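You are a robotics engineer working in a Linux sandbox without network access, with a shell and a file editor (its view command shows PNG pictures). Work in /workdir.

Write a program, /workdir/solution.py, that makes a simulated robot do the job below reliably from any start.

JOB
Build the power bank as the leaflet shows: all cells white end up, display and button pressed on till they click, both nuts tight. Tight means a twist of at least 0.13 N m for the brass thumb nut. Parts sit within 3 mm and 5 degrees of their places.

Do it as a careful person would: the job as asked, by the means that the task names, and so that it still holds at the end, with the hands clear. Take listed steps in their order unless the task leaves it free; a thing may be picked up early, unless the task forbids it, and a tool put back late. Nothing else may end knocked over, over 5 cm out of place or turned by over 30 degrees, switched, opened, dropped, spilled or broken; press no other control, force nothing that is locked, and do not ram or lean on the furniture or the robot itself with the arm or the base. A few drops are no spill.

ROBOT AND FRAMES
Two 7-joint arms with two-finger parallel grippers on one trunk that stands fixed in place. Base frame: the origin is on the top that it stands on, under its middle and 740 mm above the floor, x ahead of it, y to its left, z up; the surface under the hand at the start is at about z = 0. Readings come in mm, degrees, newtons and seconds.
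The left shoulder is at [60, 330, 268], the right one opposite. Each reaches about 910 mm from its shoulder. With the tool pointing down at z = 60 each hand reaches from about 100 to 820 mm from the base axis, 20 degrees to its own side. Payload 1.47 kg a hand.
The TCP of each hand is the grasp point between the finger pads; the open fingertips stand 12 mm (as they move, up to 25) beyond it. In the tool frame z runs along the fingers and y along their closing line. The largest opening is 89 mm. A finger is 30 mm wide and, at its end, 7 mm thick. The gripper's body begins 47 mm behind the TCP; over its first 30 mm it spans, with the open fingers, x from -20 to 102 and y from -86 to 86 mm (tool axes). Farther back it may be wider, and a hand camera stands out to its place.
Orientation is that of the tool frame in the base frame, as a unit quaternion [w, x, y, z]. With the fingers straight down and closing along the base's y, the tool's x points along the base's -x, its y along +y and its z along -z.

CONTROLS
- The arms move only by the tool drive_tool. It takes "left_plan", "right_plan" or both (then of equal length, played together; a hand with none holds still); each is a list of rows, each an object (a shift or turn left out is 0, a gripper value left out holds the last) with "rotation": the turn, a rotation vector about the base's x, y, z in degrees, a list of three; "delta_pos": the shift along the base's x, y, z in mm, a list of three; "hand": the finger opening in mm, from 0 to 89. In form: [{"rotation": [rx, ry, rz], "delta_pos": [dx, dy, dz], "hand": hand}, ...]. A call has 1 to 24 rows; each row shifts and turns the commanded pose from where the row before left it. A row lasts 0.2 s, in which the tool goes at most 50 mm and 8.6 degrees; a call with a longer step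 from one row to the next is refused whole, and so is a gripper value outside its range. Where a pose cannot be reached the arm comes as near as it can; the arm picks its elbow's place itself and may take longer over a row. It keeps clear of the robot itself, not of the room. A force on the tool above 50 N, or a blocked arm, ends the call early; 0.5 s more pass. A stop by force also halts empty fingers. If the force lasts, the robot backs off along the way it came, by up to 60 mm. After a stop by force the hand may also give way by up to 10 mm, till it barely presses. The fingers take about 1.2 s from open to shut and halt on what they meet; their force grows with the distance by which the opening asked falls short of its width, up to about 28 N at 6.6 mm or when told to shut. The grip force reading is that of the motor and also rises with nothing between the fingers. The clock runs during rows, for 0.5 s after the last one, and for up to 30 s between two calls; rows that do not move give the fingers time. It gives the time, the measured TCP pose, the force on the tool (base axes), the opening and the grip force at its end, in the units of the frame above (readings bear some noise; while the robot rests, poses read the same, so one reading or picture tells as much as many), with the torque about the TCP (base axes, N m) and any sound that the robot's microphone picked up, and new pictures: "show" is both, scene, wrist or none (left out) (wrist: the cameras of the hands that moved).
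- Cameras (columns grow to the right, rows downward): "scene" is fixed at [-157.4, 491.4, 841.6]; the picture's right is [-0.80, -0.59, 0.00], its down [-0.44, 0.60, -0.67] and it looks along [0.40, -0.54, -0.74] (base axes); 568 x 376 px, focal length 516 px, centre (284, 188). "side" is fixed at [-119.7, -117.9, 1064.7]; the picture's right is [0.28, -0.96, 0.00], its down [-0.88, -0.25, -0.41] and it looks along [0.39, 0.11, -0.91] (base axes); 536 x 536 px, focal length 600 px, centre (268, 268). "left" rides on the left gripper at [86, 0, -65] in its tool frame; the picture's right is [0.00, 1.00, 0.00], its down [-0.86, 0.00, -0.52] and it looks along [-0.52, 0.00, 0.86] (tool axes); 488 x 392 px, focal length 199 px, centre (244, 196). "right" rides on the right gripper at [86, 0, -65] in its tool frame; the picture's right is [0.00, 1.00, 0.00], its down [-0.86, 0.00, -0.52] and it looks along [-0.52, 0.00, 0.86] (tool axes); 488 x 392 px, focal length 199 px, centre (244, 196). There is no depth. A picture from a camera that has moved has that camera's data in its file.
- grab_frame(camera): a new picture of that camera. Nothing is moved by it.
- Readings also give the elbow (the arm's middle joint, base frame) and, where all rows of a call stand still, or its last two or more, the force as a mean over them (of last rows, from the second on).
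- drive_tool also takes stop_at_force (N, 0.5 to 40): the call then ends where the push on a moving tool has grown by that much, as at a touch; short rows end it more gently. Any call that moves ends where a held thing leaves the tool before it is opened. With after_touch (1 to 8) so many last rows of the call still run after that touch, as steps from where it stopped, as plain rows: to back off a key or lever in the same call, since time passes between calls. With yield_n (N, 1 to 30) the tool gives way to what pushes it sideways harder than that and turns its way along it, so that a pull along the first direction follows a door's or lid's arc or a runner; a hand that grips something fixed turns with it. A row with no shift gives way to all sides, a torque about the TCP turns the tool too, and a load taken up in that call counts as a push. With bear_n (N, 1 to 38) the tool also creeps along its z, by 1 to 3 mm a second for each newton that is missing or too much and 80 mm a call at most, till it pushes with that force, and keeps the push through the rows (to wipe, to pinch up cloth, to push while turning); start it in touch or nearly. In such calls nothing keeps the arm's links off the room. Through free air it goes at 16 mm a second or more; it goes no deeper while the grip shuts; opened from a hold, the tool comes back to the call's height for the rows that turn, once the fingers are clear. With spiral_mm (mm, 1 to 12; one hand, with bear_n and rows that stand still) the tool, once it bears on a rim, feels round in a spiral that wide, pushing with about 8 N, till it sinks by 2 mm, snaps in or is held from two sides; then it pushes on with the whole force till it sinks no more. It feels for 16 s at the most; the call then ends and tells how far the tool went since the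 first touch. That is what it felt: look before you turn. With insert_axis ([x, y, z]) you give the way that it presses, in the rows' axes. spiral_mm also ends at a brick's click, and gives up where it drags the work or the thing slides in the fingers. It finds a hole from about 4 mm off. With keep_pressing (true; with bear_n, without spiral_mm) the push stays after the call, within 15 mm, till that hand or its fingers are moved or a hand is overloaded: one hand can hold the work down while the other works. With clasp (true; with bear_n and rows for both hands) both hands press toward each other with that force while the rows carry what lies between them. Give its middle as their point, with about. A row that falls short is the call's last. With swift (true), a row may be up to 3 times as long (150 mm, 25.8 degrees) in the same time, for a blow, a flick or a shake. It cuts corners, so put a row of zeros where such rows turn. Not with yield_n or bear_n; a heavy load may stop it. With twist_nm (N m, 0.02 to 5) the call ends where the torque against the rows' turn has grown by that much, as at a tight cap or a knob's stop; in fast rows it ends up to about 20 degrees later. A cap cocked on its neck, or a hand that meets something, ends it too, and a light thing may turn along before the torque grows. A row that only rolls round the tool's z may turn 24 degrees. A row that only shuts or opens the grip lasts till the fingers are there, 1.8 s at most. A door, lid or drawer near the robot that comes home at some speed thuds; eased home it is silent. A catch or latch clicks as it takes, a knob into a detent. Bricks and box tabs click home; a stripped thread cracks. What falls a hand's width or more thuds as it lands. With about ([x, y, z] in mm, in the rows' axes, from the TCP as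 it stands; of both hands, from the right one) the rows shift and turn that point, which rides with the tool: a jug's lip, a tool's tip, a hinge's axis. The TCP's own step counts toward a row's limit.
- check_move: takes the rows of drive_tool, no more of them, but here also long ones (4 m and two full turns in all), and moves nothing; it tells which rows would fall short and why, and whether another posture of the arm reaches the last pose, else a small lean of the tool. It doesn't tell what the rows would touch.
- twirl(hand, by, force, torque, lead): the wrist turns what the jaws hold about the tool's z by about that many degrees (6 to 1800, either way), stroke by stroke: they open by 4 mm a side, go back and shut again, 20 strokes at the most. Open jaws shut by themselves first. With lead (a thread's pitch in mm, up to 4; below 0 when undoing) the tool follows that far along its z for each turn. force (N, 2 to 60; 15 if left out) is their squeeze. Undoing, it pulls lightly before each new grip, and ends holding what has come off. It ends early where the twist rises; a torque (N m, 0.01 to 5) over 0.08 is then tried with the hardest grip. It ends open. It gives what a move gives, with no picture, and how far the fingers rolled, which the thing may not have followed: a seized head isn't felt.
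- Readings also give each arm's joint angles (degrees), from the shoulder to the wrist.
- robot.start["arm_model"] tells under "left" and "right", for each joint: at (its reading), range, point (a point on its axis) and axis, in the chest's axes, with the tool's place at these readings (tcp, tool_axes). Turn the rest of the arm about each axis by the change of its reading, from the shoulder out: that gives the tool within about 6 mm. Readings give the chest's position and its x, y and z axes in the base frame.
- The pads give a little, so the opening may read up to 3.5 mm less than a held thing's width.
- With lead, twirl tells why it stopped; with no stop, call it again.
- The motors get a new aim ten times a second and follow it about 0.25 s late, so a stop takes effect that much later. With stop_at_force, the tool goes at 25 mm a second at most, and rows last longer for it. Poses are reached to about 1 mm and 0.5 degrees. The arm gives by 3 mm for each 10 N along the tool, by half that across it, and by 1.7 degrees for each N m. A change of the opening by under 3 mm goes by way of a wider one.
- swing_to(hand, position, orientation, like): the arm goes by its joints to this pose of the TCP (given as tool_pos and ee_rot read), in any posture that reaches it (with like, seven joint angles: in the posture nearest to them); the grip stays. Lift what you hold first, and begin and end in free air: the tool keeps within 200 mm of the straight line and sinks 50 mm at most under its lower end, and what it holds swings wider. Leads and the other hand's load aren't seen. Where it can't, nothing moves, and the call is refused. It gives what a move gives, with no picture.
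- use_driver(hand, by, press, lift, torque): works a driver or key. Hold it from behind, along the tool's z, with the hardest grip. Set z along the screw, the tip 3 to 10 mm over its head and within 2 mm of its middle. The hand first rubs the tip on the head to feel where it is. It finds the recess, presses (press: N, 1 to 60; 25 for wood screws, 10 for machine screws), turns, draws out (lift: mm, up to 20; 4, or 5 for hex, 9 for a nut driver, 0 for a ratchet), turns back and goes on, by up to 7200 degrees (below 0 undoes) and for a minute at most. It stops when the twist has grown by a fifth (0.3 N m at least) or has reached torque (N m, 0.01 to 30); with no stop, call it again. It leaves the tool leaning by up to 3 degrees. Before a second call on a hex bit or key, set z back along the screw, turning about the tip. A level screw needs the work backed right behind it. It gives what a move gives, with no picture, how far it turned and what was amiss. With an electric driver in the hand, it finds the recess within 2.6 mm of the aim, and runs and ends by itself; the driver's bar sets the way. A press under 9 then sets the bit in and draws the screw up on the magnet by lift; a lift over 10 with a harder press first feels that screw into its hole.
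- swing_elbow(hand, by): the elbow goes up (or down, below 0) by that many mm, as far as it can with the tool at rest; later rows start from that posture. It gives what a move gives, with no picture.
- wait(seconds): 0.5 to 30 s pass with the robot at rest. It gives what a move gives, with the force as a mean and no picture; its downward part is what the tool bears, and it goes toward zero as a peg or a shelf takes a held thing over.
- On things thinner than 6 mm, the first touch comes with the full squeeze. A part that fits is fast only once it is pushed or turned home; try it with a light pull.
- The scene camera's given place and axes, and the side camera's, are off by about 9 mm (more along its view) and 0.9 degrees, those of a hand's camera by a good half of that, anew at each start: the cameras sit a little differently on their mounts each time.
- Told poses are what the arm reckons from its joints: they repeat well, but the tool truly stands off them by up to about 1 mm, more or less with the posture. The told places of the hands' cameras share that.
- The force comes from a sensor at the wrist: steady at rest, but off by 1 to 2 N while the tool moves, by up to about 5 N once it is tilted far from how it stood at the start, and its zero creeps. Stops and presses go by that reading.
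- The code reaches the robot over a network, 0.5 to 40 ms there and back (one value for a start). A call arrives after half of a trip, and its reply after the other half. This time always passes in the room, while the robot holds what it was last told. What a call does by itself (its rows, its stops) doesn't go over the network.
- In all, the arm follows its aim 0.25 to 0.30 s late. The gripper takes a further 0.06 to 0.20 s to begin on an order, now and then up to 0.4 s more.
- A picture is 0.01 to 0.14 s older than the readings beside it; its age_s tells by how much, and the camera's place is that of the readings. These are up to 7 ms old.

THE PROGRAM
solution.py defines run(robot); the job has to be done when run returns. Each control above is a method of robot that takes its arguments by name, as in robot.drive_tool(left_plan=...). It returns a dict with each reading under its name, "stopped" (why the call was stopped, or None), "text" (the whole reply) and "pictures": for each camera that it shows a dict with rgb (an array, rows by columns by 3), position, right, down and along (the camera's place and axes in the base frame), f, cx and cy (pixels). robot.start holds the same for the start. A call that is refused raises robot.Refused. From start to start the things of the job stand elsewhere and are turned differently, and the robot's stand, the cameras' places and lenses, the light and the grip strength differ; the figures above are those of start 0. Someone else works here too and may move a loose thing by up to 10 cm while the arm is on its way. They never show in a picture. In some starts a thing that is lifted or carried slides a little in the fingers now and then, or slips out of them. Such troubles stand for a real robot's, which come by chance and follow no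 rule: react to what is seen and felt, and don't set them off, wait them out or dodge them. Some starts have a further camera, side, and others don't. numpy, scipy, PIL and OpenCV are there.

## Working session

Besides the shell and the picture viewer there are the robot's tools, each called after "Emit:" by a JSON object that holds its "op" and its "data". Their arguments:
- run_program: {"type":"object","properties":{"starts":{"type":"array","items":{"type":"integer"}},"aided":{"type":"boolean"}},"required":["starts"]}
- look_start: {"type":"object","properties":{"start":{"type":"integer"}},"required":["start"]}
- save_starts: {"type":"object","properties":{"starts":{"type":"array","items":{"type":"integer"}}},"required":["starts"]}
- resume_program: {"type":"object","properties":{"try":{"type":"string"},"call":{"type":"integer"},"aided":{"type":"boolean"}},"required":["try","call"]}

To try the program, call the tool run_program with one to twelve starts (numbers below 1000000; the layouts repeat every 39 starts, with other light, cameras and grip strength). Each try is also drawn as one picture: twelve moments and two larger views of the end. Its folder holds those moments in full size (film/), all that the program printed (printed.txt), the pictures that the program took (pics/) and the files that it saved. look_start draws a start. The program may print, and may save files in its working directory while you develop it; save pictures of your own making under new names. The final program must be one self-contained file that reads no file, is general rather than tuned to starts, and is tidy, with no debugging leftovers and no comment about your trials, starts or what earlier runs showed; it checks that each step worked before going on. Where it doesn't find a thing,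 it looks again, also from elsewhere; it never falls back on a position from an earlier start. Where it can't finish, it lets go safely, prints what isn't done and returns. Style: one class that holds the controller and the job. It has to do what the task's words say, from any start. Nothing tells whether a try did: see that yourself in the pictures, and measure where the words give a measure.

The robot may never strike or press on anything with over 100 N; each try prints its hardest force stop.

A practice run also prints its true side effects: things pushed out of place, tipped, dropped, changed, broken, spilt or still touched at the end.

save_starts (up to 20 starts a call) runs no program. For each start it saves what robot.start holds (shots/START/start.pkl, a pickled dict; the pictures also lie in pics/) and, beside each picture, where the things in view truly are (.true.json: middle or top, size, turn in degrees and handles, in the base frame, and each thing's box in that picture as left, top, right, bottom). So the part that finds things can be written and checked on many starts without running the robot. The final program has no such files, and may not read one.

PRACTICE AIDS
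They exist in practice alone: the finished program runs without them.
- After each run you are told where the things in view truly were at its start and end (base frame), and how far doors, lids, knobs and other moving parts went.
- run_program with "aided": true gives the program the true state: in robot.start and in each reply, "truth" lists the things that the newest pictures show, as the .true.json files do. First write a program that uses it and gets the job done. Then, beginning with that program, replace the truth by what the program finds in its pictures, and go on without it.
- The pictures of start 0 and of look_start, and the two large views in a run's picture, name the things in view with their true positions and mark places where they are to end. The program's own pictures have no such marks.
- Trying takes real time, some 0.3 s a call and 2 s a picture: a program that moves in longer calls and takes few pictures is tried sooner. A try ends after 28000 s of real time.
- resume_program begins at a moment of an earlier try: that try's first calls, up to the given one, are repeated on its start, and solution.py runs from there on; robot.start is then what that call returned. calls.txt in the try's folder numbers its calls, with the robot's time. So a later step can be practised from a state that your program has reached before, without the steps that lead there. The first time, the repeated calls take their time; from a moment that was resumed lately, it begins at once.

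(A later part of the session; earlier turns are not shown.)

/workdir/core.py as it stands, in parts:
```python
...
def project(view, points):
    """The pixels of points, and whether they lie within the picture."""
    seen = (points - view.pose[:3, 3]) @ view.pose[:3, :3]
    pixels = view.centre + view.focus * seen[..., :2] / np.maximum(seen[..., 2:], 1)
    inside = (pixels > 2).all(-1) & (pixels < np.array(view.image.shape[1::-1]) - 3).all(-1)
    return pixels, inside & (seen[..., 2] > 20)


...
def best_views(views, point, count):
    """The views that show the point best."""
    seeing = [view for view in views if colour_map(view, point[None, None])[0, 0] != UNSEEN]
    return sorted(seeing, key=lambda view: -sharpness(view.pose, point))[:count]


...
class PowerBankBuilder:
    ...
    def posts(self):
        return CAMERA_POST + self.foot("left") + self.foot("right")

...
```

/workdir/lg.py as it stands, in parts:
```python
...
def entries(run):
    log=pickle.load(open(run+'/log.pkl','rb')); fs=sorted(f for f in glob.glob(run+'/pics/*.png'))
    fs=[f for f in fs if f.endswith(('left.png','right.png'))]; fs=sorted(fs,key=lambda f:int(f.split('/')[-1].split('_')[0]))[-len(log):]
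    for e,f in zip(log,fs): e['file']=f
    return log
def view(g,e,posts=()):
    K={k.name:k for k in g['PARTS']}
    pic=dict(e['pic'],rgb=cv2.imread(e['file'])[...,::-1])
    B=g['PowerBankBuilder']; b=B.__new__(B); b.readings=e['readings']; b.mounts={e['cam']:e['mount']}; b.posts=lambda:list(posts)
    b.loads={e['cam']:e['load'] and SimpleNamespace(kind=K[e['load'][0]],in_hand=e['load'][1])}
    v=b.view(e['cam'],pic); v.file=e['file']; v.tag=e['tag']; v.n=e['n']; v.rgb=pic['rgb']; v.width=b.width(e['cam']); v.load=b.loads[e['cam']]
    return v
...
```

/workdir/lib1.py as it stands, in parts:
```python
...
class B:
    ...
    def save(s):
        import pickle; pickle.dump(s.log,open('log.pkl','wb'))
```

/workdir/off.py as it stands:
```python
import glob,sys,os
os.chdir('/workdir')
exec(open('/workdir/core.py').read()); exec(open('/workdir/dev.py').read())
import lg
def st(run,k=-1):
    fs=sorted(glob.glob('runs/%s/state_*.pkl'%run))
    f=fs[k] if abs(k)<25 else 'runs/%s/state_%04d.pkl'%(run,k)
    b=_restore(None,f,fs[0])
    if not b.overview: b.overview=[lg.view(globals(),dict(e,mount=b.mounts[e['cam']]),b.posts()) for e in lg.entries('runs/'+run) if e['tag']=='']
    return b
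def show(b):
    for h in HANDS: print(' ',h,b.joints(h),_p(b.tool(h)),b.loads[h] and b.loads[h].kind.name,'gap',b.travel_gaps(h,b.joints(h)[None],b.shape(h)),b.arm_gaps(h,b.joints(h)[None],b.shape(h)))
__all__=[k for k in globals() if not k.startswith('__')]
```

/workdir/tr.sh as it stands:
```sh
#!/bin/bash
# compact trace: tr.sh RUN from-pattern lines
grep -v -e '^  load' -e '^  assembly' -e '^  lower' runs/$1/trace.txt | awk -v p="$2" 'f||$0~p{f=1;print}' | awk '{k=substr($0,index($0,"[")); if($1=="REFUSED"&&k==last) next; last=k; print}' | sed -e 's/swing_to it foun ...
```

Emit:
{"op": "run_program", "data": {"starts": [28,29,30,31,32,33,34,36,37,38,11,19], "aided": true}}

```text
start 28: the program ran to its end; ended at 1478 s after 815 calls; force stops 0; side effects: none; picture: runs/039_start28/film.png
truly, at the start (base frame, mm): power bank base middle [353.0, -5.0, 54.0], turned 158.0 degrees; green contact plate middle [165.0, -148.0, 7.0], turned -62.0 degrees; black cell holder middle [301.0, -318.0, 12.0], turned 91.0 degrees; purple cell middle [255.0, 267.0, 33.0], turned -90.0 degrees; purple cell middle [255.0, 217.0, 33.0], turned -43.0 degrees; purple cell middle [255.0, 167.0, 33.0], turned 4.0 degrees; purple cell middle [456.0, 12.0, 33.0], turned -4.0 degrees; purple cell middle [137.0, 211.0, 33.0], turned -152.0 degrees; purple cell middle [205.0, 217.0, 33.0], turned 145.0 degrees; purple cell middle [205.0, 167.0, 33.0], turned -168.0 degrees; purple cell middle [205.0, 117.0, 33.0], turned -121.0 degrees; orange cell cap middle [317.0, -152.0, 7.0], turned -101.0 degrees; white spacer middle [274.0, 64.0, 5.0], turned 158.0 degrees; white spacer middle [417.0, -172.0, 5.0], turned -12.0 degrees; blue control board middle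 [328.0, 276.0, 11.0], turned 75.0 degrees; silver case middle [142.0, 27.0, 40.0], turned -161.0 degrees
truly, at the end (base frame, mm): power bank base middle [354.0, -3.0, 54.0], turned 156.0 degrees; green contact plate middle [354.0, -3.0, 5.0], turned -24.0 degrees; black cell holder middle [354.0, -3.0, 20.0], turned 156.0 degrees; purple cell middle [330.0, 19.0, 40.0], turned -87.0 degrees; purple cell middle [379.0, -25.0, 40.0], turned -117.0 degrees; purple cell middle [368.0, 3.0, 40.0], turned -20.0 degrees; purple cell middle [387.0, -6.0, 40.0], turned -14.0 degrees; purple cell middle [341.0, -8.0, 40.0], turned -165.0 degrees; purple cell middle [360.0, -16.0, 40.0], turned 100.0 degrees; purple cell middle [321.0, 0.0, 40.0], turned 122.0 degrees; purple cell middle [349.0, 11.0, 40.0], turned -155.0 degrees; orange cell cap middle [354.0, -3.0, 68.0], turned -24.0 degrees; white spacer middle [397.0, -22.0, 80.0], turned 108.0 degrees; white spacer middle [311.0, 16.0, 80.0], turned 9.0 degrees; blue control board middle [354.0, -3.0, 92.0], turned -24.0 degrees; silver case middle [354.0, -3.0, 52.0], turned 156.0 degrees
The power bank is built.

start 29: the program ran to its end; ended at 1582 s after 808 calls; force stops 0; side effects: none; picture: runs/039_start29/film.png
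truly, at the start (base frame, mm): power bank base middle [84.0, -125.0, 54.0], turned -83.0 degrees; green contact plate middle [315.0, -307.0, 7.0], turned -123.0 degrees; black cell holder middle [308.0, -189.0, 12.0], turned 6.0 degrees; purple cell middle [214.0, 73.0, 33.0], turned 116.0 degrees; purple cell middle [305.0, 67.0, 33.0], turned -43.0 degrees; purple cell middle [305.0, 17.0, 33.0], turned 4.0 degrees; purple cell middle [305.0, -119.0, 33.0], turned -96.0 degrees; purple cell middle [269.0, 163.0, 33.0], turned -93.0 degrees; purple cell middle [255.0, 67.0, 33.0], turned 145.0 degrees; purple cell middle [255.0, 17.0, 33.0], turned -168.0 degrees; purple cell middle [296.0, -81.0, 33.0], turned 104.0 degrees; orange cell cap middle [221.0, -489.0, 7.0], turned 179.0 degrees; white spacer middle [283.0, -424.0, 5.0], turned 11.0 degrees; white spacer middle [354.0, -474.0, 5.0], turned 95.0 degrees; blue control board middle [431.0, 148.0, 7.0], turned 172.0 degrees; silver case middle [491.0, -188.0, 40.0], turned -82.0 degrees
truly, at the end (base frame, mm): power bank base middle [131.0, 151.0, 54.0], turned -94.0 degrees; green contact plate middle [131.0, 151.0, 5.0], turned -94.0 degrees; black cell holder middle [132.0, 151.0, 20.0], turned 86.0 degrees; purple cell middle [122.0, 163.0, 40.0], turned 127.0 degrees; purple cell middle [120.0, 142.0, 40.0], turned -11.0 degrees; purple cell middle [143.0, 161.0, 40.0], turned 22.0 degrees; purple cell middle [123.0, 184.0, 40.0], turned -19.0 degrees; purple cell middle [119.0, 120.0, 40.0], turned -129.0 degrees; purple cell middle [144.0, 182.0, 40.0], turned -171.0 degrees; purple cell middle [141.0, 141.0, 40.0], turned -128.0 degrees; purple cell middle [140.0, 120.0, 40.0], turned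 -126.0 degrees; orange cell cap middle [132.0, 151.0, 68.0], turned -94.0 degrees; white spacer middle [129.0, 104.0, 80.0], turned 142.0 degrees; white spacer middle [135.0, 198.0, 80.0], turned -119.0 degrees; blue control board middle [131.0, 151.0, 92.0], turned 86.0 degrees; silver case middle [131.0, 151.0, 52.0], turned -94.0 degrees
The power bank is built.

start 30: the program ran to its end; ended at 1406 s after 856 calls; force stops 0; side effects: none; picture: runs/039_start30/film.png
truly, at the start (base frame, mm): power bank base middle [189.0, -48.0, 54.0], turned -147.0 degrees; green contact plate middle [222.0, -191.0, 7.0], turned -86.0 degrees; black cell holder middle [263.0, -355.0, 12.0], turned 148.0 degrees; purple cell middle [349.0, 166.0, 33.0], turned 180.0 degrees; purple cell middle [305.0, 167.0, 33.0], turned -43.0 degrees; purple cell middle [334.0, 114.0, 33.0], turned 97.0 degrees; purple cell middle [370.0, -3.0, 33.0], turned 92.0 degrees; purple cell middle [151.0, 270.0, 33.0], turned 40.0 degrees; purple cell middle [255.0, 167.0, 33.0], turned 145.0 degrees; purple cell middle [255.0, 118.0, 33.0], turned -168.0 degrees; purple cell middle [322.0, -8.0, 33.0], turned 39.0 degrees; orange cell cap middle [402.0, -204.0, 7.0], turned 145.0 degrees; white spacer middle [430.0, -86.0, 5.0], turned 98.0 degrees; white spacer middle [317.0, -249.0, 5.0], turned -114.0 degrees; blue control board middle [404.0, 192.0, 13.0], turned -96.0 degrees; silver case middle [343.0, -98.0, 40.0], turned -5.0 degrees
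truly, at the end (base frame, mm): power bank base middle [189.0, -48.0, 54.0], turned -146.0 degrees; green contact plate middle [189.0, -48.0, 5.0], turned -146.0 degrees; black cell holder middle [190.0, -48.0, 20.0], turned -146.0 degrees; purple cell middle [222.0, -39.0, 40.0], turned 130.0 degrees; purple cell middle [193.0, -34.0, 40.0], turned -83.0 degrees; purple cell middle [210.0, -22.0, 40.0], turned 54.0 degrees; purple cell middle [187.0, -63.0, 40.0], turned 144.0 degrees; purple cell middle [175.0, -45.0, 40.0], turned 6.0 degrees; purple cell middle [174.0, 289.0, 9.0], turned -19.0 degrees; purple cell middle [205.0, -51.0, 40.0], turned 152.0 degrees; purple cell middle [170.0, -75.0, 40.0], turned 26.0 degrees; orange cell cap middle [402.0, -204.0, 7.0], turned 145.0 degrees; white spacer middle [430.0, -86.0, 5.0], turned 98.0 degrees; white spacer middle [317.0, -249.0, 5.0], turned -114.0 degrees; blue control board middle [404.0, 192.0, 13.0], turned -96.0 degrees; silver case middle [343.0, -98.0, 40.0], turned -5.0 degrees
Trouble: stopped in row 8 (right hand): the held thing left the tool; the commanded pose is now the measured one.
Trouble: no cell is found.
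Trouble: no cell is found.
Trouble: no cell is found.
Trouble: no cell is found.
Trouble: no cell is found.
Trouble: no cell is found.
Trouble: no cell is found.
Trouble: no cell is found.
Trouble: no cell is found.
Trouble: no cell is found.
Not done: cell, cell cap, spacer, control board, button, display, case, lid, thumb nut.

start 31: the program ran to its end; ended at 1592 s after 856 calls; force stops 0; side effects: none; picture: runs/039_start31/film.png
truly, at the start (base frame, mm): power bank base middle [378.0, -299.0, 54.0], turned -28.0 degrees; green contact plate middle [271.0, -353.0, 8.0], turned -84.0 degrees; black cell holder middle [331.0, -539.0, 12.0], turned -81.0 degrees; purple cell middle [324.0, 56.0, 33.0], turned -111.0 degrees; purple cell middle [305.0, -33.0, 33.0], turned -43.0 degrees; purple cell middle [305.0, -82.0, 33.0], turned 4.0 degrees; purple cell middle [305.0, -133.0, 33.0], turned 51.0 degrees; purple cell middle [154.0, 38.0, 33.0], turned -98.0 degrees; purple cell middle [255.0, -33.0, 33.0], turned 145.0 degrees; purple cell middle [255.0, -82.0, 33.0], turned -168.0 degrees; purple cell middle [255.0, -133.0, 33.0], turned -121.0 degrees; orange cell cap middle [150.0, -443.0, 7.0], turned 32.0 degrees; white spacer middle [238.0, -210.0, 5.0], turned -16.0 degrees; white spacer middle [170.0, -298.0, 5.0], turned 83.0 degrees; blue control board middle [371.0, -121.0, 12.0], turned 97.0 degrees; silver case middle [488.0, -344.0, 40.0], turned -96.0 degrees
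truly, at the end (base frame, mm): power bank base middle [472.0, 32.0, 54.0], turned -13.0 degrees; green contact plate middle [472.0, 31.0, 5.0], turned -14.0 degrees; black cell holder middle [472.0, 31.0, 20.0], turned -13.0 degrees; purple cell middle [505.0, 35.0, 40.0], turned -139.0 degrees; purple cell middle [460.0, 23.0, 40.0], turned -71.0 degrees; purple cell middle [443.0, 49.0, 40.0], turned 21.0 degrees; purple cell middle [485.0, 39.0, 40.0], turned 31.0 degrees; purple cell middle [439.0, 29.0, 40.0], turned -102.0 degrees; purple cell middle [480.0, 18.0, 40.0], turned 136.0 degrees; purple cell middle [465.0, 44.0, 40.0], turned -153.0 degrees; purple cell middle [501.0, 14.0, 40.0], turned -130.0 degrees; orange cell cap middle [472.0, 31.0, 68.0], turned -13.0 degrees; white spacer middle [426.0, 42.0, 80.0], turned 32.0 degrees; white spacer middle [518.0, 20.0, 80.0], turned 60.0 degrees; blue control board middle [472.0, 32.0, 92.0], turned 167.0 degrees; silver case middle [473.0, 32.0, 52.0], turned -13.0 degrees
The power bank is built.

start 32: the program ran to its end; ended at 1688 s after 937 calls; force stops 0; side effects: none; picture: runs/039_start32/film.png
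truly, at the start (base frame, mm): power bank base middle [202.0, -10.0, 54.0], turned -87.0 degrees; green contact plate middle [199.0, -158.0, 11.0], turned -87.0 degrees; black cell holder middle [376.0, -334.0, 12.0], turned -78.0 degrees; purple cell middle [474.0, 311.0, 33.0], turned 127.0 degrees; purple cell middle [255.0, 217.0, 33.0], turned -43.0 degrees; purple cell middle [255.0, 167.0, 33.0], turned 4.0 degrees; purple cell middle [281.0, 16.0, 33.0], turned 1.0 degrees; purple cell middle [264.0, 380.0, 33.0], turned 101.0 degrees; purple cell middle [205.0, 217.0, 33.0], turned 145.0 degrees; purple cell middle [205.0, 167.0, 33.0], turned -168.0 degrees; purple cell middle [146.0, 148.0, 33.0], turned 146.0 degrees; orange cell cap middle [248.0, -365.0, 7.0], turned -54.0 degrees; white spacer middle [474.0, -234.0, 5.0], turned -40.0 degrees; white spacer middle [203.0, -268.0, 5.0], turned -16.0 degrees; blue control board middle [94.0, -42.0, 7.0], turned 103.0 degrees; silver case middle [435.0, -33.0, 40.0], turned 88.0 degrees
truly, at the end (base frame, mm): power bank base middle [202.0, -7.0, 54.0], turned -90.0 degrees; green contact plate middle [202.0, -7.0, 5.0], turned -90.0 degrees; black cell holder middle [201.0, -7.0, 20.0], turned -90.0 degrees; purple cell middle [190.0, -39.0, 40.0], turned 47.0 degrees; purple cell middle [191.0, 4.0, 40.0], turned -106.0 degrees; purple cell middle [191.0, 24.0, 40.0], turned -56.0 degrees; purple cell middle [212.0, 3.0, 40.0], turned 14.0 degrees; purple cell middle [190.0, -17.0, 40.0], turned -80.0 degrees; purple cell middle [212.0, 24.0, 40.0], turned 84.0 degrees; purple cell middle [212.0, -18.0, 40.0], turned 171.0 degrees; purple cell middle [211.0, -39.0, 40.0], turned 161.0 degrees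; orange cell cap middle [201.0, -7.0, 68.0], turned -90.0 degrees; white spacer middle [202.0, 41.0, 80.0], turned -14.0 degrees; white spacer middle [202.0, -54.0, 80.0], turned -48.0 degrees; blue control board middle [202.0, -7.0, 92.0], turned 90.0 degrees; silver case middle [201.0, -8.0, 52.0], turned 90.0 degrees
Trouble: stopped in row 8 (left hand): the held thing left the tool; the commanded pose is now the measured one.
Trouble: stopped in row 8 (left hand): the held thing left the tool; the commanded pose is now the measured one.
Trouble: stopped in row 8 (left hand): the held thing left the tool; the commanded pose is now the measured one.
The power bank is built.

start 33: the program ran to its end; ended at 1620 s after 840 calls; force stops 0; side effects: none; picture: runs/039_start33/film.png
truly, at the start (base frame, mm): power bank base middle [281.0, -21.0, 54.0], turned 63.0 degrees; green contact plate middle [352.0, -236.0, 3.0], turned -81.0 degrees; black cell holder middle [271.0, -434.0, 12.0], turned -172.0 degrees; purple cell middle [305.0, 218.0, 33.0], turned -90.0 degrees; purple cell middle [305.0, 167.0, 33.0], turned -43.0 degrees; purple cell middle [392.0, 126.0, 34.0], turned -75.0 degrees; purple cell middle [437.0, 45.0, 33.0], turned -41.0 degrees; purple cell middle [177.0, 284.0, 33.0], turned -65.0 degrees; purple cell middle [255.0, 167.0, 33.0], turned 145.0 degrees; purple cell middle [255.0, 118.0, 33.0], turned -168.0 degrees; purple cell middle [197.0, -145.0, 33.0], turned -144.0 degrees; orange cell cap middle [437.0, -439.0, 7.0], turned 121.0 degrees; white spacer middle [167.0, -220.0, 5.0], turned 40.0 degrees; white spacer middle [268.0, -300.0, 5.0], turned 160.0 degrees; blue control board middle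 [97.0, 134.0, 7.0], turned -83.0 degrees; silver case middle [443.0, -64.0, 40.0], turned 113.0 degrees
truly, at the end (base frame, mm): power bank base middle [284.0, -23.0, 54.0], turned 56.0 degrees; green contact plate middle [284.0, -23.0, 5.0], turned -124.0 degrees; black cell holder middle [284.0, -23.0, 20.0], turned -124.0 degrees; purple cell middle [282.0, -8.0, 40.0], turned -117.0 degrees; purple cell middle [287.0, -37.0, 40.0], turned -29.0 degrees; purple cell middle [275.0, -55.0, 40.0], turned -72.0 degrees; purple cell middle [293.0, 9.0, 40.0], turned -67.0 degrees; purple cell middle [270.0, -25.0, 40.0], turned 162.0 degrees; purple cell middle [258.0, -43.0, 40.0], turned 173.0 degrees; purple cell middle [299.0, -20.0, 40.0], turned -147.0 degrees; orange cell cap middle [284.0, -23.0, 68.0], turned -124.0 degrees; white spacer middle [311.0, 16.0, 80.0], turned 21.0 degrees; white spacer middle [258.0, -62.0, 80.0], turned 109.0 degrees; blue control board middle [285.0, -22.0, 92.0], turned 56.0 degrees; silver case middle [284.0, -23.0, 52.0], turned 56.0 degrees; grey top plate middle [284.0, -23.0, 96.0], turned 56.0 degrees
Trouble: the cell is not where it was.
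The power bank is built.

start 34: the program ran to its end; ended at 1567 s after 859 calls; force stops 0; side effects: none; picture: runs/039_start34/film.png
truly, at the start (base frame, mm): power bank base middle [343.0, -40.0, 54.0], turned -93.0 degrees; green contact plate middle [177.0, -216.0, 3.0], turned -120.0 degrees; black cell holder middle [354.0, -217.0, 12.0], turned -127.0 degrees; purple cell middle [437.0, 280.0, 33.0], turned 116.0 degrees; purple cell middle [305.0, 167.0, 33.0], turned -43.0 degrees; purple cell middle [305.0, 117.0, 33.0], turned 4.0 degrees; purple cell middle [479.0, 38.0, 33.0], turned -19.0 degrees; purple cell middle [217.0, 261.0, 33.0], turned -64.0 degrees; purple cell middle [255.0, 167.0, 33.0], turned 145.0 degrees; purple cell middle [255.0, 117.0, 33.0], turned -168.0 degrees; purple cell middle [255.0, 67.0, 33.0], turned -121.0 degrees; orange cell cap middle [443.0, -421.0, 7.0], turned 119.0 degrees; white spacer middle [242.0, -117.0, 5.0], turned -49.0 degrees; white spacer middle [261.0, -53.0, 5.0], turned 95.0 degrees; blue control board middle [138.0, -40.0, 7.0], turned 46.0 degrees; silver case middle [474.0, -67.0, 40.0], turned 92.0 degrees
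truly, at the end (base frame, mm): power bank base middle [342.0, -41.0, 54.0], turned -96.0 degrees; green contact plate middle [342.0, -41.0, 5.0], turned -96.0 degrees; black cell holder middle [343.0, -42.0, 20.0], turned -96.0 degrees; purple cell middle [331.0, -51.0, 40.0], turned 19.0 degrees; purple cell middle [333.0, -30.0, 40.0], turned -98.0 degrees; purple cell middle [352.0, -53.0, 40.0], turned 40.0 degrees; purple cell middle [354.0, -32.0, 40.0], turned 3.0 degrees; purple cell middle [357.0, -11.0, 40.0], turned -56.0 degrees; purple cell middle [329.0, -72.0, 40.0], turned 109.0 degrees; purple cell middle [336.0, -9.0, 40.0], turned 170.0 degrees; purple cell middle [350.0, -74.0, 40.0], turned -110.0 degrees; orange cell cap middle [342.0, -42.0, 68.0], turned -96.0 degrees; white spacer middle [347.0, 5.0, 80.0], turned 61.0 degrees; blue control board middle [343.0, -42.0, 92.0], turned 84.0 degrees; silver case middle [343.0, -42.0, 52.0], turned 84.0 degrees; grey top plate middle [343.0, -42.0, 96.0], turned 84.0 degrees
Trouble: the button is not where it was.
The power bank is built.

start 36: the program ran to its end; ended at 1483 s after 914 calls; force stops 0; side effects: none; picture: runs/039_start36/film.png
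truly, at the start (base frame, mm): power bank base middle [408.0, -63.0, 54.0], turned 1.0 degrees; green contact plate middle [159.0, -146.0, 3.0], turned -93.0 degrees; black cell holder middle [394.0, -362.0, 12.0], turned 175.0 degrees; purple cell middle [255.0, 267.0, 33.0], turned -90.0 degrees; purple cell middle [255.0, 217.0, 33.0], turned -43.0 degrees; purple cell middle [255.0, 167.0, 33.0], turned 4.0 degrees; purple cell middle [255.0, 117.0, 33.0], turned 51.0 degrees; purple cell middle [256.0, 354.0, 33.0], turned -30.0 degrees; purple cell middle [205.0, 217.0, 33.0], turned 145.0 degrees; purple cell middle [205.0, 167.0, 33.0], turned -168.0 degrees; purple cell middle [205.0, 117.0, 33.0], turned -121.0 degrees; orange cell cap middle [217.0, -22.0, 7.0], turned 46.0 degrees; white spacer middle [388.0, -268.0, 5.0], turned 26.0 degrees; white spacer middle [150.0, -311.0, 5.0], turned -101.0 degrees; blue control board middle [77.0, 187.0, 7.0], turned 145.0 degrees; silver case middle [370.0, 56.0, 40.0], turned 148.0 degrees
truly, at the end (base frame, mm): power bank base middle [409.0, -63.0, 54.0], turned 1.0 degrees; green contact plate middle [409.0, -63.0, 5.0], turned 1.0 degrees; black cell holder middle [409.0, -63.0, 20.0], turned 1.0 degrees; purple cell middle [399.0, -53.0, 40.0], turned -115.0 degrees; purple cell middle [412.0, 84.0, 9.0], turned 82.0 degrees; purple cell middle [398.0, -74.0, 40.0], turned 19.0 degrees; purple cell middle [378.0, -74.0, 40.0], turned 28.0 degrees; purple cell middle [419.0, -52.0, 40.0], turned 6.0 degrees; purple cell middle [441.0, -73.0, 40.0], turned 87.0 degrees; purple cell middle [440.0, -52.0, 40.0], turned 148.0 degrees; purple cell middle [420.0, -73.0, 40.0], turned -121.0 degrees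; orange cell cap middle [217.0, -22.0, 7.0], turned 46.0 degrees; white spacer middle [388.0, -268.0, 5.0], turned 26.0 degrees; white spacer middle [150.0, -311.0, 5.0], turned -101.0 degrees; blue control board middle [77.0, 187.0, 7.0], turned 145.0 degrees; silver case middle [369.0, 55.0, 40.0], turned 149.0 degrees
Trouble: stopped in row 8 (right hand): the held thing left the tool; the commanded pose is now the measured one.
Trouble: stopped (right hand): the held thing left the tool; the commanded pose is now the measured one.
Trouble: the lid is not where it was.
Trouble: the cell is not where it was.
Trouble: no cell is found.
Trouble: no cell is found.
Trouble: no cell is found.
Trouble: no cell is found.
Trouble: no cell is found.
Trouble: no cell is found.
Trouble: no cell is found.
Trouble: no cell is found.
Trouble: no cell is found.
Trouble: no cell is found.
Not done: cell, cell cap, spacer, control board, button, display, case, lid, thumb nut.

start 37: the program ran to its end; ended at 1500 s after 838 calls; force stops 0; side effects: none; picture: runs/039_start37/film.png
truly, at the start (base frame, mm): power bank base middle [234.0, -237.0, 54.0], turned -112.0 degrees; green contact plate middle [318.0, -457.0, 3.0], turned -110.0 degrees; black cell holder middle [339.0, -309.0, 12.0], turned -93.0 degrees; purple cell middle [305.0, 18.0, 33.0], turned -90.0 degrees; purple cell middle [305.0, -33.0, 33.0], turned -43.0 degrees; purple cell middle [305.0, -82.0, 33.0], turned 4.0 degrees; purple cell middle [408.0, -242.0, 33.0], turned 59.0 degrees; purple cell middle [132.0, 121.0, 33.0], turned 160.0 degrees; purple cell middle [255.0, -33.0, 33.0], turned 145.0 degrees; purple cell middle [255.0, -82.0, 33.0], turned -168.0 degrees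; purple cell middle [255.0, -133.0, 33.0], turned -121.0 degrees; orange cell cap middle [577.0, -552.0, 7.0], turned 63.0 degrees; white spacer middle [164.0, -552.0, 5.0], turned 174.0 degrees; white spacer middle [396.0, -381.0, 5.0], turned -156.0 degrees; blue control board middle [387.0, -112.0, 13.0], turned 129.0 degrees; silver case middle [487.0, -198.0, 40.0], turned 88.0 degrees
truly, at the end (base frame, mm): power bank base middle [161.0, -18.0, 54.0], turned -95.0 degrees; green contact plate middle [161.0, -18.0, 5.0], turned -95.0 degrees; black cell holder middle [160.0, -18.0, 20.0], turned -95.0 degrees; purple cell middle [151.0, -6.0, 40.0], turned -76.0 degrees; purple cell middle [153.0, 15.0, 40.0], turned -43.0 degrees; purple cell middle [148.0, -48.0, 40.0], turned -42.0 degrees; purple cell middle [174.0, 13.0, 40.0], turned 143.0 degrees; purple cell middle [170.0, -29.0, 40.0], turned -147.0 degrees; purple cell middle [168.0, -51.0, 40.0], turned 154.0 degrees; purple cell middle [172.0, -9.0, 40.0], turned -113.0 degrees; purple cell middle [149.0, -28.0, 40.0], turned -163.0 degrees; orange cell cap middle [161.0, -18.0, 68.0], turned 85.0 degrees; white spacer middle [157.0, -65.0, 80.0], turned -160.0 degrees; white spacer middle [165.0, 29.0, 80.0], turned -41.0 degrees; blue control board middle [161.0, -18.0, 92.0], turned 85.0 degrees; silver case middle [161.0, -18.0, 52.0], turned 85.0 degrees
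Trouble: the spacer is not where it was.
The power bank is built.

start 38: the program ran to its end; ended at 1616 s after 894 calls; force stops 0; side effects: none; picture: runs/039_start38/film.png
truly, at the start (base frame, mm): power bank base middle [300.0, -69.0, 54.0], turned -102.0 degrees; green contact plate middle [216.0, -173.0, 10.0], turned -89.0 degrees; black cell holder middle [257.0, -413.0, 12.0], turned 11.0 degrees; purple cell middle [334.0, 244.0, 33.0], turned 17.0 degrees; purple cell middle [255.0, 167.0, 33.0], turned -43.0 degrees; purple cell middle [255.0, 117.0, 33.0], turned 4.0 degrees; purple cell middle [366.0, 4.0, 33.0], turned 164.0 degrees; purple cell middle [41.0, 198.0, 33.0], turned 35.0 degrees; purple cell middle [205.0, 167.0, 33.0], turned 145.0 degrees; purple cell middle [205.0, 117.0, 33.0], turned -168.0 degrees; purple cell middle [205.0, 67.0, 33.0], turned -121.0 degrees; orange cell cap middle [335.0, -196.0, 7.0], turned -32.0 degrees; white spacer middle [154.0, -171.0, 5.0], turned 57.0 degrees; white spacer middle [393.0, -58.0, 5.0], turned -171.0 degrees; blue control board middle [335.0, 87.0, 13.0], turned 63.0 degrees; silver case middle [144.0, -64.0, 40.0], turned -176.0 degrees
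truly, at the end (base frame, mm): power bank base middle [300.0, -70.0, 54.0], turned -103.0 degrees; green contact plate middle [300.0, -70.0, 5.0], turned -104.0 degrees; black cell holder middle [301.0, -70.0, 20.0], turned 76.0 degrees; purple cell middle [298.0, -37.0, 40.0], turned 83.0 degrees; purple cell middle [293.0, -58.0, 40.0], turned -72.0 degrees; purple cell middle [314.0, -63.0, 40.0], turned -21.0 degrees; purple cell middle [309.0, -83.0, 40.0], turned 168.0 degrees; purple cell middle [304.0, -103.0, 40.0], turned -42.0 degrees; purple cell middle [288.0, -78.0, 40.0], turned 99.0 degrees; purple cell middle [283.0, -98.0, 40.0], turned -154.0 degrees; purple cell middle [318.0, -42.0, 40.0], turned 166.0 degrees; orange cell cap middle [301.0, -70.0, 68.0], turned 76.0 degrees; white spacer middle [311.0, -24.0, 80.0], turned 120.0 degrees; white spacer middle [289.0, -117.0, 80.0], turned -122.0 degrees; blue control board middle [301.0, -70.0, 92.0], turned 76.0 degrees; silver case middle [301.0, -71.0, 52.0], turned -104.0 degrees
Trouble: stopped in row 8 (right hand): the held thing left the tool; the commanded pose is now the measured one.
Trouble: the cell is not where it was.
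Trouble: the cell is not where it was.
The power bank is built.

start 11: the program ran to its end; ended at 1041 s after 606 calls; force stops 0; side effects: none; picture: runs/039_start11/film.png
truly, at the start (base frame, mm): power bank base middle [181.0, 13.0, 54.0], turned -171.0 degrees; green contact plate middle [197.0, -111.0, 3.0], turned -85.0 degrees; black cell holder middle [419.0, -252.0, 12.0], turned -166.0 degrees; purple cell middle [305.0, 217.0, 33.0], turned -90.0 degrees; purple cell middle [305.0, 167.0, 33.0], turned -43.0 degrees; purple cell middle [337.0, 110.0, 33.0], turned 13.0 degrees; purple cell middle [313.0, -170.0, 33.0], turned 113.0 degrees; purple cell middle [292.0, 255.0, 33.0], turned 84.0 degrees; purple cell middle [255.0, 167.0, 33.0], turned 145.0 degrees; purple cell middle [255.0, 117.0, 33.0], turned -168.0 degrees; purple cell middle [280.0, -11.0, 33.0], turned 96.0 degrees; orange cell cap middle [584.0, -335.0, 7.0], turned -37.0 degrees; white spacer middle [253.0, -70.0, 5.0], turned -12.0 degrees; white spacer middle [270.0, -137.0, 5.0], turned -68.0 degrees; blue control board middle [388.0, 130.0, 15.0], turned -92.0 degrees; silver case middle [368.0, -11.0, 40.0], turned -55.0 degrees
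truly, at the end (base frame, mm): power bank base middle [183.0, 13.0, 54.0], turned -171.0 degrees; green contact plate middle [183.0, 14.0, 5.0], turned 9.0 degrees; black cell holder middle [184.0, 13.0, 20.0], turned -171.0 degrees; purple cell middle [217.0, 8.0, 40.0], turned -143.0 degrees; purple cell middle [172.0, 22.0, 40.0], turned -50.0 degrees; purple cell middle [214.0, 29.0, 40.0], turned 22.0 degrees; purple cell middle [193.0, 25.0, 40.0], turned 85.0 degrees; purple cell middle [151.0, 19.0, 40.0], turned -161.0 degrees; purple cell middle [175.0, 1.0, 40.0], turned -176.0 degrees; purple cell middle [196.0, 4.0, 40.0], turned -127.0 degrees; purple cell middle [154.0, -2.0, 40.0], turned 118.0 degrees; orange cell cap middle [184.0, 13.0, 68.0], turned 9.0 degrees; white spacer middle [137.0, 6.0, 80.0], turned 44.0 degrees; white spacer middle [231.0, 21.0, 80.0], turned -30.0 degrees; blue control board middle [183.0, 13.0, 92.0], turned -171.0 degrees; silver case middle [368.0, -11.0, 40.0], turned -55.0 degrees
Trouble: the arm cannot get down to the button that way.
Trouble: the arm cannot get down to the button that way.
Trouble: the arm cannot get down to the button that way.
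Trouble: the arm cannot get down to the button that way.
Trouble: the arm cannot get down to the button that way.
Trouble: the arm cannot get down to the button that way.
Trouble: the arm cannot get down to the button that way.
Trouble: the arm cannot get down to the button that way.
Trouble: the arm cannot get down to the button that way.
Trouble: the arm cannot get down to the button that way.
Not done: button, display, case, lid, thumb nut.

start 19: the program ran to its end; ended at 654 s after 393 calls; force stops 0; side effects: none; picture: runs/039_start19/film.png
truly, at the start (base frame, mm): power bank base middle [173.0, -352.0, 54.0], turned 102.0 degrees; green contact plate middle [294.0, -416.0, 7.0], turned -57.0 degrees; black cell holder middle [133.0, -487.0, 12.0], turned 153.0 degrees; purple cell middle [305.0, 18.0, 33.0], turned -90.0 degrees; purple cell middle [305.0, -33.0, 33.0], turned -43.0 degrees; purple cell middle [305.0, -82.0, 33.0], turned 4.0 degrees; purple cell middle [450.0, -145.0, 33.0], turned -125.0 degrees; purple cell middle [131.0, 42.0, 33.0], turned -167.0 degrees; purple cell middle [255.0, -33.0, 33.0], turned 145.0 degrees; purple cell middle [255.0, -82.0, 33.0], turned -168.0 degrees; purple cell middle [255.0, -133.0, 33.0], turned -121.0 degrees; orange cell cap middle [307.0, -570.0, 7.0], turned 74.0 degrees; white spacer middle [281.0, -295.0, 5.0], turned -107.0 degrees; white spacer middle [402.0, -514.0, 5.0], turned 114.0 degrees; blue control board middle [388.0, -69.0, 15.0], turned -92.0 degrees; silver case middle [462.0, -273.0, 40.0], turned 130.0 degrees
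truly, at the end (base frame, mm): power bank base middle [353.0, -204.0, 54.0], turned 44.0 degrees; green contact plate middle [211.0, 80.0, 3.0], turned 30.0 degrees; black cell holder middle [133.0, -487.0, 12.0], turned 153.0 degrees; purple cell middle [305.0, 18.0, 33.0], turned -90.0 degrees; purple cell middle [305.0, -33.0, 33.0], turned -43.0 degrees; purple cell middle [305.0, -82.0, 33.0], turned 4.0 degrees; purple cell middle [450.0, -145.0, 33.0], turned -125.0 degrees; purple cell middle [131.0, 42.0, 33.0], turned -167.0 degrees; purple cell middle [255.0, -33.0, 33.0], turned 145.0 degrees; purple cell middle [255.0, -82.0, 33.0], turned -168.0 degrees; purple cell middle [255.0, -133.0, 33.0], turned -121.0 degrees; orange cell cap middle [307.0, -570.0, 7.0], turned 74.0 degrees; white spacer middle [281.0, -295.0, 5.0], turned -107.0 degrees; blue control board middle [388.0, -69.0, 15.0], turned -92.0 degrees; silver case middle [401.0, 41.0, 40.0], turned 180.0 degrees; grey top plate middle [492.0, -48.0, 12.0], turned -88.0 degrees
Trouble: something is in the way of the fingers.
Trouble: the hand fell short of its aim.
Trouble: the hand fell short of its aim.
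Trouble: the hand fell short of its aim.
Trouble: the hand fell short of its aim.
Trouble: the hand fell short of its aim.
Trouble: the hand fell short of its aim.
Trouble: the hand fell short of its aim.
Trouble: the hand fell short of its aim.
Trouble: the contact plate cannot be brought there as it is held.
Not done: contact plate, cell holder, cell, cell cap, spacer, control board, button, display, case, lid, thumb nut.
```

```bash
cd /workdir; ./tr.sh 039_start19 '--- base' 90 | cut -c1-150; grep -n -B12 -A3 'left the tool' runs/039_start30/trace.txt | head -24 | cut -c1-150
```

```text
--- base 74 143.6 cpu 60
  base 12.23
  plan base right 11.45 13 35.0 4 [ 360. -200.]
  refit base (172.6 -351.7 0.7 y102.5 t0.0) [0.28 0.25 -0.42|0.00 0.00 0.11] 0.68/341
  refit base (172.1 -351.8 0.2 y102.4 t0.0) [0.07 0.55 -0.56|0.00 0.00 -0.10] 0.65/762
  grip -1.1 3.9 [ 0.1  0.4 -0.7]
  refit base (360.6 -199.8 0.0 y44.6 t0.0) [0.54 -0.25 0.02|0.00 0.00 -0.43] 0.66/396
  base 0.0
== checkpoint base call 100 t 201.3
--- contact plate 100 201.3 cpu 64
  plan case right 7.34 61 0.0 52 [400.  40.]
  refit case (461.0 -272.2 -0.4 y130.0 t0.0) [-0.16 0.05 -0.52|0.00 0.00 -0.00] 0.89/397
  refit case (460.9 -272.1 -0.7 y130.0 t0.0) [0.15 -0.03 -0.23|0.00 0.00 0.02] 0.86/827
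  grip 0.73 51.9 [ 0.5 -0.1  0.2]
  refit case (399.9 40.6 -0.8 y179.9 t0.0) [0.07 -0.55 -0.75|0.00 0.00 -0.09] 0.88/414
  plan contact plate right 6.67 54 0.0 45 None
  refit plate (293.3 -413.8 2.8 y123.4 t5.1) [1.12 -0.21 -1.90|0.09 -0.43 0.09] 0.81/269
  refit plate (293.6 -414.8 3.8 y123.3 t4.9) [-0.93 0.27 1.16|0.22 0.23 -0.08] 0.75/559
!! Trouble: something is in the way of the fingers.
  plan contact plate right 8.49 54 0.0 45 None
  refit plate (293.7 -414.9 3.3 y123.3 t5.5) [-0.14 -0.03 -0.51|0.45 -0.56 0.06] 0.81/254
  refit plate (293.8 -414.9 4.0 y123.3 t4.7) [0.04 -0.05 0.69|-0.71 0.71 -0.05] 0.79/537
  grip -1.0 45.3 [-0.3  0.5  3.3]
(0.7 -0.6)(-0.7 -0.1)(0.0 0.8)(0.0 -0.4)  lower 103.0 102.82 [ 0.5  0.5 -0.4]
  eased 86.92 [ 0.4  0.3 -0.2]
  eased 38.2 [0.8 0.1 3.9]
  eased 37.92 [0.8 0.4 7.5]
!! Trouble: the hand fell short of its aim.
(0.2 0.4)(-0.0 0.3)  lower 103.0 102.63 [ 0.4  0.2 -0.3]
  eased 38.78 [1.8 0.8 2.5]
  eased 38.48 [0.6 0.1 4.2]
  eased 37.75 [-1.  -0.4  8.6]
!! Trouble: the hand fell short of its aim.
(-0.5 -0.2)(-0.1 -0.3)  lower 103.0 102.82 [0.2 0.1 0. ]
  eased 86.97 [0.4 0.2 0.1]
  eased 37.82 [0.7 0.3 4.3]
  eased 37.51 [-0.7 -0.5  8.8]
!! Trouble: the hand fell short of its aim.
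(0.3 -0.2)(-0.4 -0.2)(0.1 0.1)  lower 103.0 102.68 [0.1 0.3 0. ]
  eased 38.55 [ 0.3 -1.2  4.6]
  eased 38.33 [0.6 0.2 3.9]
  eased 38.0 [0.3 0.5 7.8]
!! Trouble: the hand fell short of its aim.
(-0.3 -0.5)(-0.4 -0.0)(0.3 0.3)  lower 103.0 102.8 [ 0.5  0.3 -0.1]
  eased 38.1 [-0.5 -0.1  3.3]
  eased 37.81 [0.3 0.1 6. ]
  eased 37.56 [-1.1 -0.7  8.7]
!! Trouble: the hand fell short of its aim.
(-0.1 0.6)(-0.4 -0.5)(-0.1 0.2)  lower 103.0 102.68 [ 0.1  0.1 -0.1]
  eased 38.88 [1.5 0.4 2.5]
  eased 38.36 [0.6 0.3 4.4]
  eased 37.97 [-0.8 -0.8  8.4]
!! Trouble: the hand fell short of its aim.
(0.2 0.4)(0.2 0.3)  lower 103.0 102.9 [ 0.3 -0.2  0.1]
  eased 38.3 [0.7 1.7 2.9]
  eased 38.0 [1.1 0.5 4.4]
  eased 37.63 [0.7 1.6 5.6]
(1.8 0.9)(1.6 0.8)(0.5 0.5)(1.0 0.5)(0.4 0.6)(0.4 0.1)  lower 103.0 103.14 [0.8 0.2 0.2]
  eased 38.42 [0.9 1.2 1.9]
  eased 38.22 [ 0.5 -0.3  4.6]
  eased 37.9 [0.5 0.8 7.7]
!! Trouble: the hand fell short of its aim.
(0.4 -0.1)(1.1 -0.2)(-0.5 0.2)(0.0 -0.4)  lower 103.0 106.26 [0.6 0.2 0.3]
  eased 98.96 [0.9 0.1 0.3]
  eased 38.31 [ 0.3 -0.1  3. ]
  eased 37.9 [0.8 0.  4.5]
  eased 37.62 [0.8 1.1 5.7]
(1.3 1.5)(0.8 0.5)(1.1 0.4)(0.6 0.3)(0.7 0.4)(0.9 0.4)  lower 103.0 103.68 [1.1 0.2 0.3]
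  eased 38.16 [ 0.7 -0.9  3.1]
  eased 38.13 [-0.6  0.6  5.3]
  eased 37.98 [-1.4 -1.   9.5]
!! Trouble: the hand fell short of its aim.
== checkpoint contact plate call 376 t 622.6
!! Trouble: the contact plate cannot be brought there as it is held.
  refit plate (210.5 80.1 -0.4 y-149.9 t0.8) [-0.50 0.12 -0.40|-0.76 -0.26 0.09] 0.85/253
!! Not done: contact plate, cell holder, cell, cell cap, spacer, control board, button, display, case, lid, thumb nut.
end 393 654.0 cpu 95
124-  assembly base (189.6 -48.6 -0.4 y33.8 t0.0) [-0.11 -0.01 -0.36|0.00 0.00 0.06] 0.50/564
125-  assembly base (189.9 -48.6 0.2 y33.6 t0.0) [0.21 -0.16 0.21|0.00 0.00 -0.08] 0.47/405
126-(0.5 -0.4)(0.5 -0.2)(0.4 -0.5)(-0.3 -0.3)  lower 27 25.88 [-0.2  0.1 -0.6]
127-  lower 5.0 12.48 [ 0.1  0.3 -0.3]
128-  assembly base (189.3 -48.6 -0.4 y33.6 t0.0) [-0.30 0.18 -0.39|0.00 0.00 -0.11] 0.50/595
129-  seated cell (210.0 -22.6 7.5 y168.6 t0.1) [-0.25 0.10 -0.50|-0.07 -0.05 0.00] 0.49/47
130-== checkpoint cell call 232 t 381.0
131---- cell 232 381.0 cpu 56
132-  plan cell right 5.62 27.2 0.0 18.2 None
133-  refit cell (254.9 167.9 -0.1 y5.1 t0.0) [-0.23 0.34 0.00|0.00 0.00 0.00] 0.47/46
134-  refit cell (255.2 167.6 0.1 y5.1 t0.0) [0.27 -0.30 0.14|0.00 0.00 0.00] 0.55/117
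135-  grip 0.83 18.0 [-0.9 -0.4 -0.2]
136:  STOP 253 drive_tool stopped in row 8 (right hand): the held thing left the tool; the commanded pose is now the measured one
137:!! Trouble: stopped in row 8 (right hand): the held thing left the tool; the commanded pose is now the measured one.
138-  search cell [ 95.5   7.3 415.5 327.3]
139-  plan cell right 4.6 27.2 0.0 18.2 None
140-  refit cell (305.8 167.3 -0.1 y-1.8 t0.0) [0.73 -0.11 0.01|0.00 0.00 0.00] 0.60/46
```

```bash
cd /workdir; grep -v -e '^  load' -e '^  assembly' -e '^  lower' runs/039_start36/trace.txt | grep -B6 -A14 'STOP.*left the tool' | cut -c1-150 | head -60; ./tr.sh 039_start11 '--- button' 50 | grep -v refit | cut -c1-150; for s in 28 29 31 32 33 34 37 38; do echo $s $(grep -c REFUSED runs/039_start$s/trace.txt) $(grep -c OFF runs/039_start$s/trace.txt) $(grep -h -e 'tight' -e ' nut [0-9]' -e SLID runs/039_start$s/trace.txt | sed -e 's/(.*)//'| cut -c1-70); done
```

```text
== checkpoint cell call 180 t 293.2
--- cell 180 293.2 cpu 51
  plan cell right 2.0 27.2 0.0 18.2 None
  refit cell (254.5 166.7 0.1 y4.0 t0.0) [-0.83 -0.33 -0.00|0.00 0.00 -0.00] 0.51/47
  refit cell (254.3 166.6 -0.1 y4.0 t0.0) [-0.13 -0.09 -0.16|0.00 0.00 0.00] 0.68/119
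  grip 0.2 18.5 [-0.2  0.1  0.3]
  STOP 196 drive_tool stopped in row 8 (right hand): the held thing left the tool; the commanded pose is now the measured one
!! Trouble: stopped in row 8 (right hand): the held thing left the tool; the commanded pose is now the measured one.
  search cell [ 94.8   6.1 414.8 326.1]
  found cell (254.5 166.8 -0.2 y-0.0 t0.0) 0.41 1.00
  plan cell right 1.95 27.2 0.0 18.2 None
  refit cell (254.7 167.3 -0.2 y-0.0 t0.0) [0.16 0.45 0.01|0.00 0.00 -0.00] 0.52/47
  refit cell (254.9 167.1 -0.3 y0.0 t0.0) [0.18 -0.14 -0.10|0.00 0.00 0.00] 0.53/119
  grip 0.61 17.8 [-0.2  0.   0.3]
(0.0 0.4)(-0.1 -0.6)(0.0 0.6)(0.0 0.1)  lower 27 26.84 [ 0.   0.  -0.2]
  seated cell (398.3 -74.2 8.1 y-179.4 t0.1) [-0.36 -0.12 0.07|0.09 -0.11 -0.01] 0.53/53
== checkpoint cell call 239 t 373.1
--- cell 239 373.1 cpu 57
  plan cell right 3.06 27.2 0.0 18.2 None
  refit cell (205.5 166.6 -0.0 y2.3 t0.0) [0.46 -0.57 0.00|0.00 0.00 -0.00] 0.45/47
  refit cell (205.5 166.6 -0.1 y2.3 t0.0) [0.05 -0.05 -0.10|0.00 0.00 0.00] 0.62/120
--
== checkpoint cell call 274 t 420.7
--- cell 274 420.7 cpu 61
  plan cell right 4.47 27.2 0.0 18.2 None
  refit cell (255.3 216.4 0.0 y-0.1 t0.0) [0.03 0.06 0.00|0.00 0.00 -0.00] 0.51/47
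  refit cell (255.4 216.3 -0.1 y-0.1 t0.0) [0.16 -0.04 -0.15|0.00 0.00 0.00] 0.64/119
  grip -0.08 18.5 [-0.5  0.2  0. ]
  STOP 291 swing_to stopped (right hand): the held thing left the tool; the commanded pose is now the measured one
  extra 291 {'heard': 'thud'}
!! Trouble: stopped (right hand): the held thing left the tool; the commanded pose is now the measured one.
  seated cell (376.8 -53.2 8.7 y0.8 t0.2) [0.18 0.55 0.71|-0.17 0.09 0.00] 0.15/43
  seated cell (397.0 -53.7 7.6 y0.9 t0.2) [-0.54 -0.45 -0.39|0.12 -0.14 -0.00] 0.23/44
  seated cell (419.7 -52.9 8.2 y0.9 t0.3) [1.15 0.10 0.25|-0.04 0.26 -0.00] 0.21/46
  search cell [ 237.7 -215.2  557.7  104.8]
  plan cell right 4.77 27.2 0.0 18.2 None
  refit cell (204.8 217.2 -0.0 y-2.1 t0.0) [-0.21 -0.13 0.00|0.00 0.00 -0.00] 0.51/47
  refit cell (205.1 217.2 0.0 y-2.1 t0.0) [0.25 0.03 0.04|0.00 0.00 -0.00] 0.58/119
  grip 1.0 17.8 [-0.2  0.2  0.1]
(1.0 -0.1)(0.7 -0.0)(0.6 -0.3)(0.6 -0.2)(-0.0 -0.3)  lower 27 26.88 [-0.4  0.4 -0.5]
  seated cell (440.7 -74.1 7.9 y-149.2 t0.1) [-0.42 0.70 -0.07|0.02 -0.11 -0.01] 0.47/54
== checkpoint cell call 341 t 513.5
--- cell 341 513.5 cpu 69
--- button 537 798.2 cpu 88
  plan button right 26.32 20.2 42.0 11.2 [ 290. -110.]
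!! Trouble: the arm cannot get down to the button that way.
  plan button right 29.7 20.2 35.0 11.2 [ 290. -110.]
!! Trouble: the arm cannot get down to the button that way.
  plan button right 37.92 20.2 35.0 11.2 [ 290. -110.]
!! Trouble: the arm cannot get down to the button that way.
  plan button right 45.87 20.2 35.0 11.2 [ 290. -110.]
!! Trouble: the arm cannot get down to the button that way.
  plan button right 53.9 20.2 35.0 11.2 [ 290. -110.]
!! Trouble: the arm cannot get down to the button that way.
  plan button right 61.95 20.2 35.0 11.2 [ 290. -110.]
!! Trouble: the arm cannot get down to the button that way.
  plan button right 69.98 20.2 35.0 11.2 [ 290. -110.]
!! Trouble: the arm cannot get down to the button that way.
  plan button right 77.97 20.2 35.0 11.2 [ 290. -110.]
!! Trouble: the arm cannot get down to the button that way.
  plan button right 86.0 20.2 35.0 11.2 [ 290. -110.]
!! Trouble: the arm cannot get down to the button that way.
  plan button right 94.04 20.2 35.0 11.2 [ 290. -110.]
!! Trouble: the arm cannot get down to the button that way.
== checkpoint button call 602 t 1032.4
!! Not done: button, display, case, lid, thumb nut.
end 606 1041.4 cpu 262
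28 2 4 SLID 0.49 0.77 [-4.21 0.08 2.22|0.05 1.67 0.00] --- thumb nut 692 1019.5 cpu 108 tight 99.61 --- thumb nut 731 1214.5 cpu 113 tight 97.47 nut 100.62 nut 100.99
29 0 1 --- thumb nut 687 1034.9 cpu 121 tight 97.25 --- thumb nut 725 1246.9 cpu 126 tight 99.85 nut 100.08 nut 100.15
31 0 2 --- thumb nut 739 1120.1 cpu 137 tight 97.81 --- thumb nut 776 1321.8 cpu 140 tight 99.32 nut 100.84 nut 100.77 tight 99.86
32 1 2 --- thumb nut 784 1163.2 cpu 129 tight 98.9 --- thumb nut 859 1422.9 cpu 136 tight 98.17 nut 101.04 nut 100.84
33 1 2 --- thumb nut 714 1133.4 cpu 161 tight 100.25 --- thumb nut 751 1331.3 cpu 164 tight 98.7 nut 99.74 tight 98.34 nut 99.24
34 2 1 --- thumb nut 739 1126.9 cpu 125 tight 99.03 --- thumb nut 777 1319.1 cpu 129 tight 98.36 nut 99.64 nut 99.55
37 0 0 --- thumb nut 719 1028.8 cpu 105 tight 97.91 --- thumb nut 759 1235.4 cpu 110 tight 100.26 nut 99.64 nut 100.1 tight 99.6
38 0 0 SLID 0.42 0.73 [-2.02 -0.05 2.34|0.00 -3.31 0.00] SLID 0.44 0.81 [-0.43 0.04 -3.93|-0.06 2.77 -0.18] --- thumb nut 773 1154.4 cpu 143 tight 102.64 --- thumb nut 811 1357.6 cpu 148 tight 98.52 nut 100.33 nut 100.37
```

```bash
cd /workdir; export OMP_NUM_THREADS=1; cat lg.py; grep -h -B4 'STOP.*left the tool' runs/0[23]*/trace.txt | grep -e 'plan\|refit\|STOP' | awk '/STOP/{print last, $3,$6,$7} {last=$2}' | sort | uniq -c; python3 - <<'E'
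from off import *
from off import _print
from PIL import Image
rows=[]
for run,p in (('039_start30',(174,289,9)),('039_start36',(412,84,9))):
    b=st(run,-1); p=np.array(p,float)
    es=[e for e in lg.entries('runs/'+run)][-70:]
    vs=[lg.view(globals(),e,b.posts()) for e in es]
    vs=best_views(vs,p,30)[::5]
    ims=[]
    for v in vs[:6]:
        im=(np.clip(v.image,0,1)**(1/2.2)*255).astype(np.uint8); px=project(v,p[None])[0][0]
        ims.append(cv2.resize(cv2.getRectSubPix(im,(80,80),tuple(map(float,px))),(240,240),interpolation=cv2.INTER_CUBIC))
    rows.append(np.hstack(ims))
Image.fromarray(np.vstack(rows)).save('v/x.png')
E
```

```text
import pickle,glob,cv2,numpy as np
from types import SimpleNamespace
def entries(run):
    log=pickle.load(open(run+'/log.pkl','rb')); fs=sorted(f for f in glob.glob(run+'/pics/*.png'))
    fs=[f for f in fs if f.endswith(('left.png','right.png'))]; fs=sorted(fs,key=lambda f:int(f.split('/')[-1].split('_')[0]))[-len(log):]
    for e,f in zip(log,fs): e['file']=f
    return log
def view(g,e,posts=()):
    K={k.name:k for k in g['PARTS']}
    pic=dict(e['pic'],rgb=cv2.imread(e['file'])[...,::-1])
    B=g['PowerBankBuilder']; b=B.__new__(B); b.readings=e['readings']; b.mounts={e['cam']:e['mount']}; b.posts=lambda:list(posts)
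    b.loads={e['cam']:e['load'] and SimpleNamespace(kind=K[e['load'][0]],in_hand=e['load'][1])}
    v=b.view(e['cam'],pic); v.file=e['file']; v.tag=e['tag']; v.n=e['n']; v.rgb=pic['rgb']; v.width=b.width(e['cam']); v.load=b.loads[e['cam']]
    return v
def views(g,run): return [view(g,e) for e in entries(run)]
def draw(g,v,edges,pose,scale=5,half=45,blinds=(),col=(0,255,0),centre=None):
    local=g['inverse'](pose)@v.pose; rays=local[:3,3]-edges['point']
    f,w=(edges['face']*rays).sum(1)>0,(edges['wall']*rays).sum(1)>0
    pts=g['apply'](pose,edges['point']); keep=np.where(edges['flat'],f,f!=w)&~g['hidden'](v.pose[:3,3],pts,list(blinds))
    px,_=g['project'](v,pts); c=(px.mean(0) if centre is None else centre).round().astype(int)
    im=cv2.warpAffine(v.rgb,np.array([[scale,0,scale*(half-c[0])],[0,scale,scale*(half-c[1])]],float),(2*half*scale,)*2,flags=cv2.INTER_CUBIC)
    im=(255*(im/255.)**0.7).astype(np.uint8)
    for p in px[keep]: cv2.circle(im,tuple(((p-c+half)*scale).round().astype(int).tolist()),1,col,-1)
    return im
      1 base drive_tool row 2
      1 cell drive_tool row 2
      1 cell drive_tool row 5
      4 cell drive_tool row 8
      1 cell swing_to hand): the
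      1 lid drive_tool row 3
      1 nut drive_tool row 5
      1 nut drive_tool row 8
      1 plate drive_tool row 8
```

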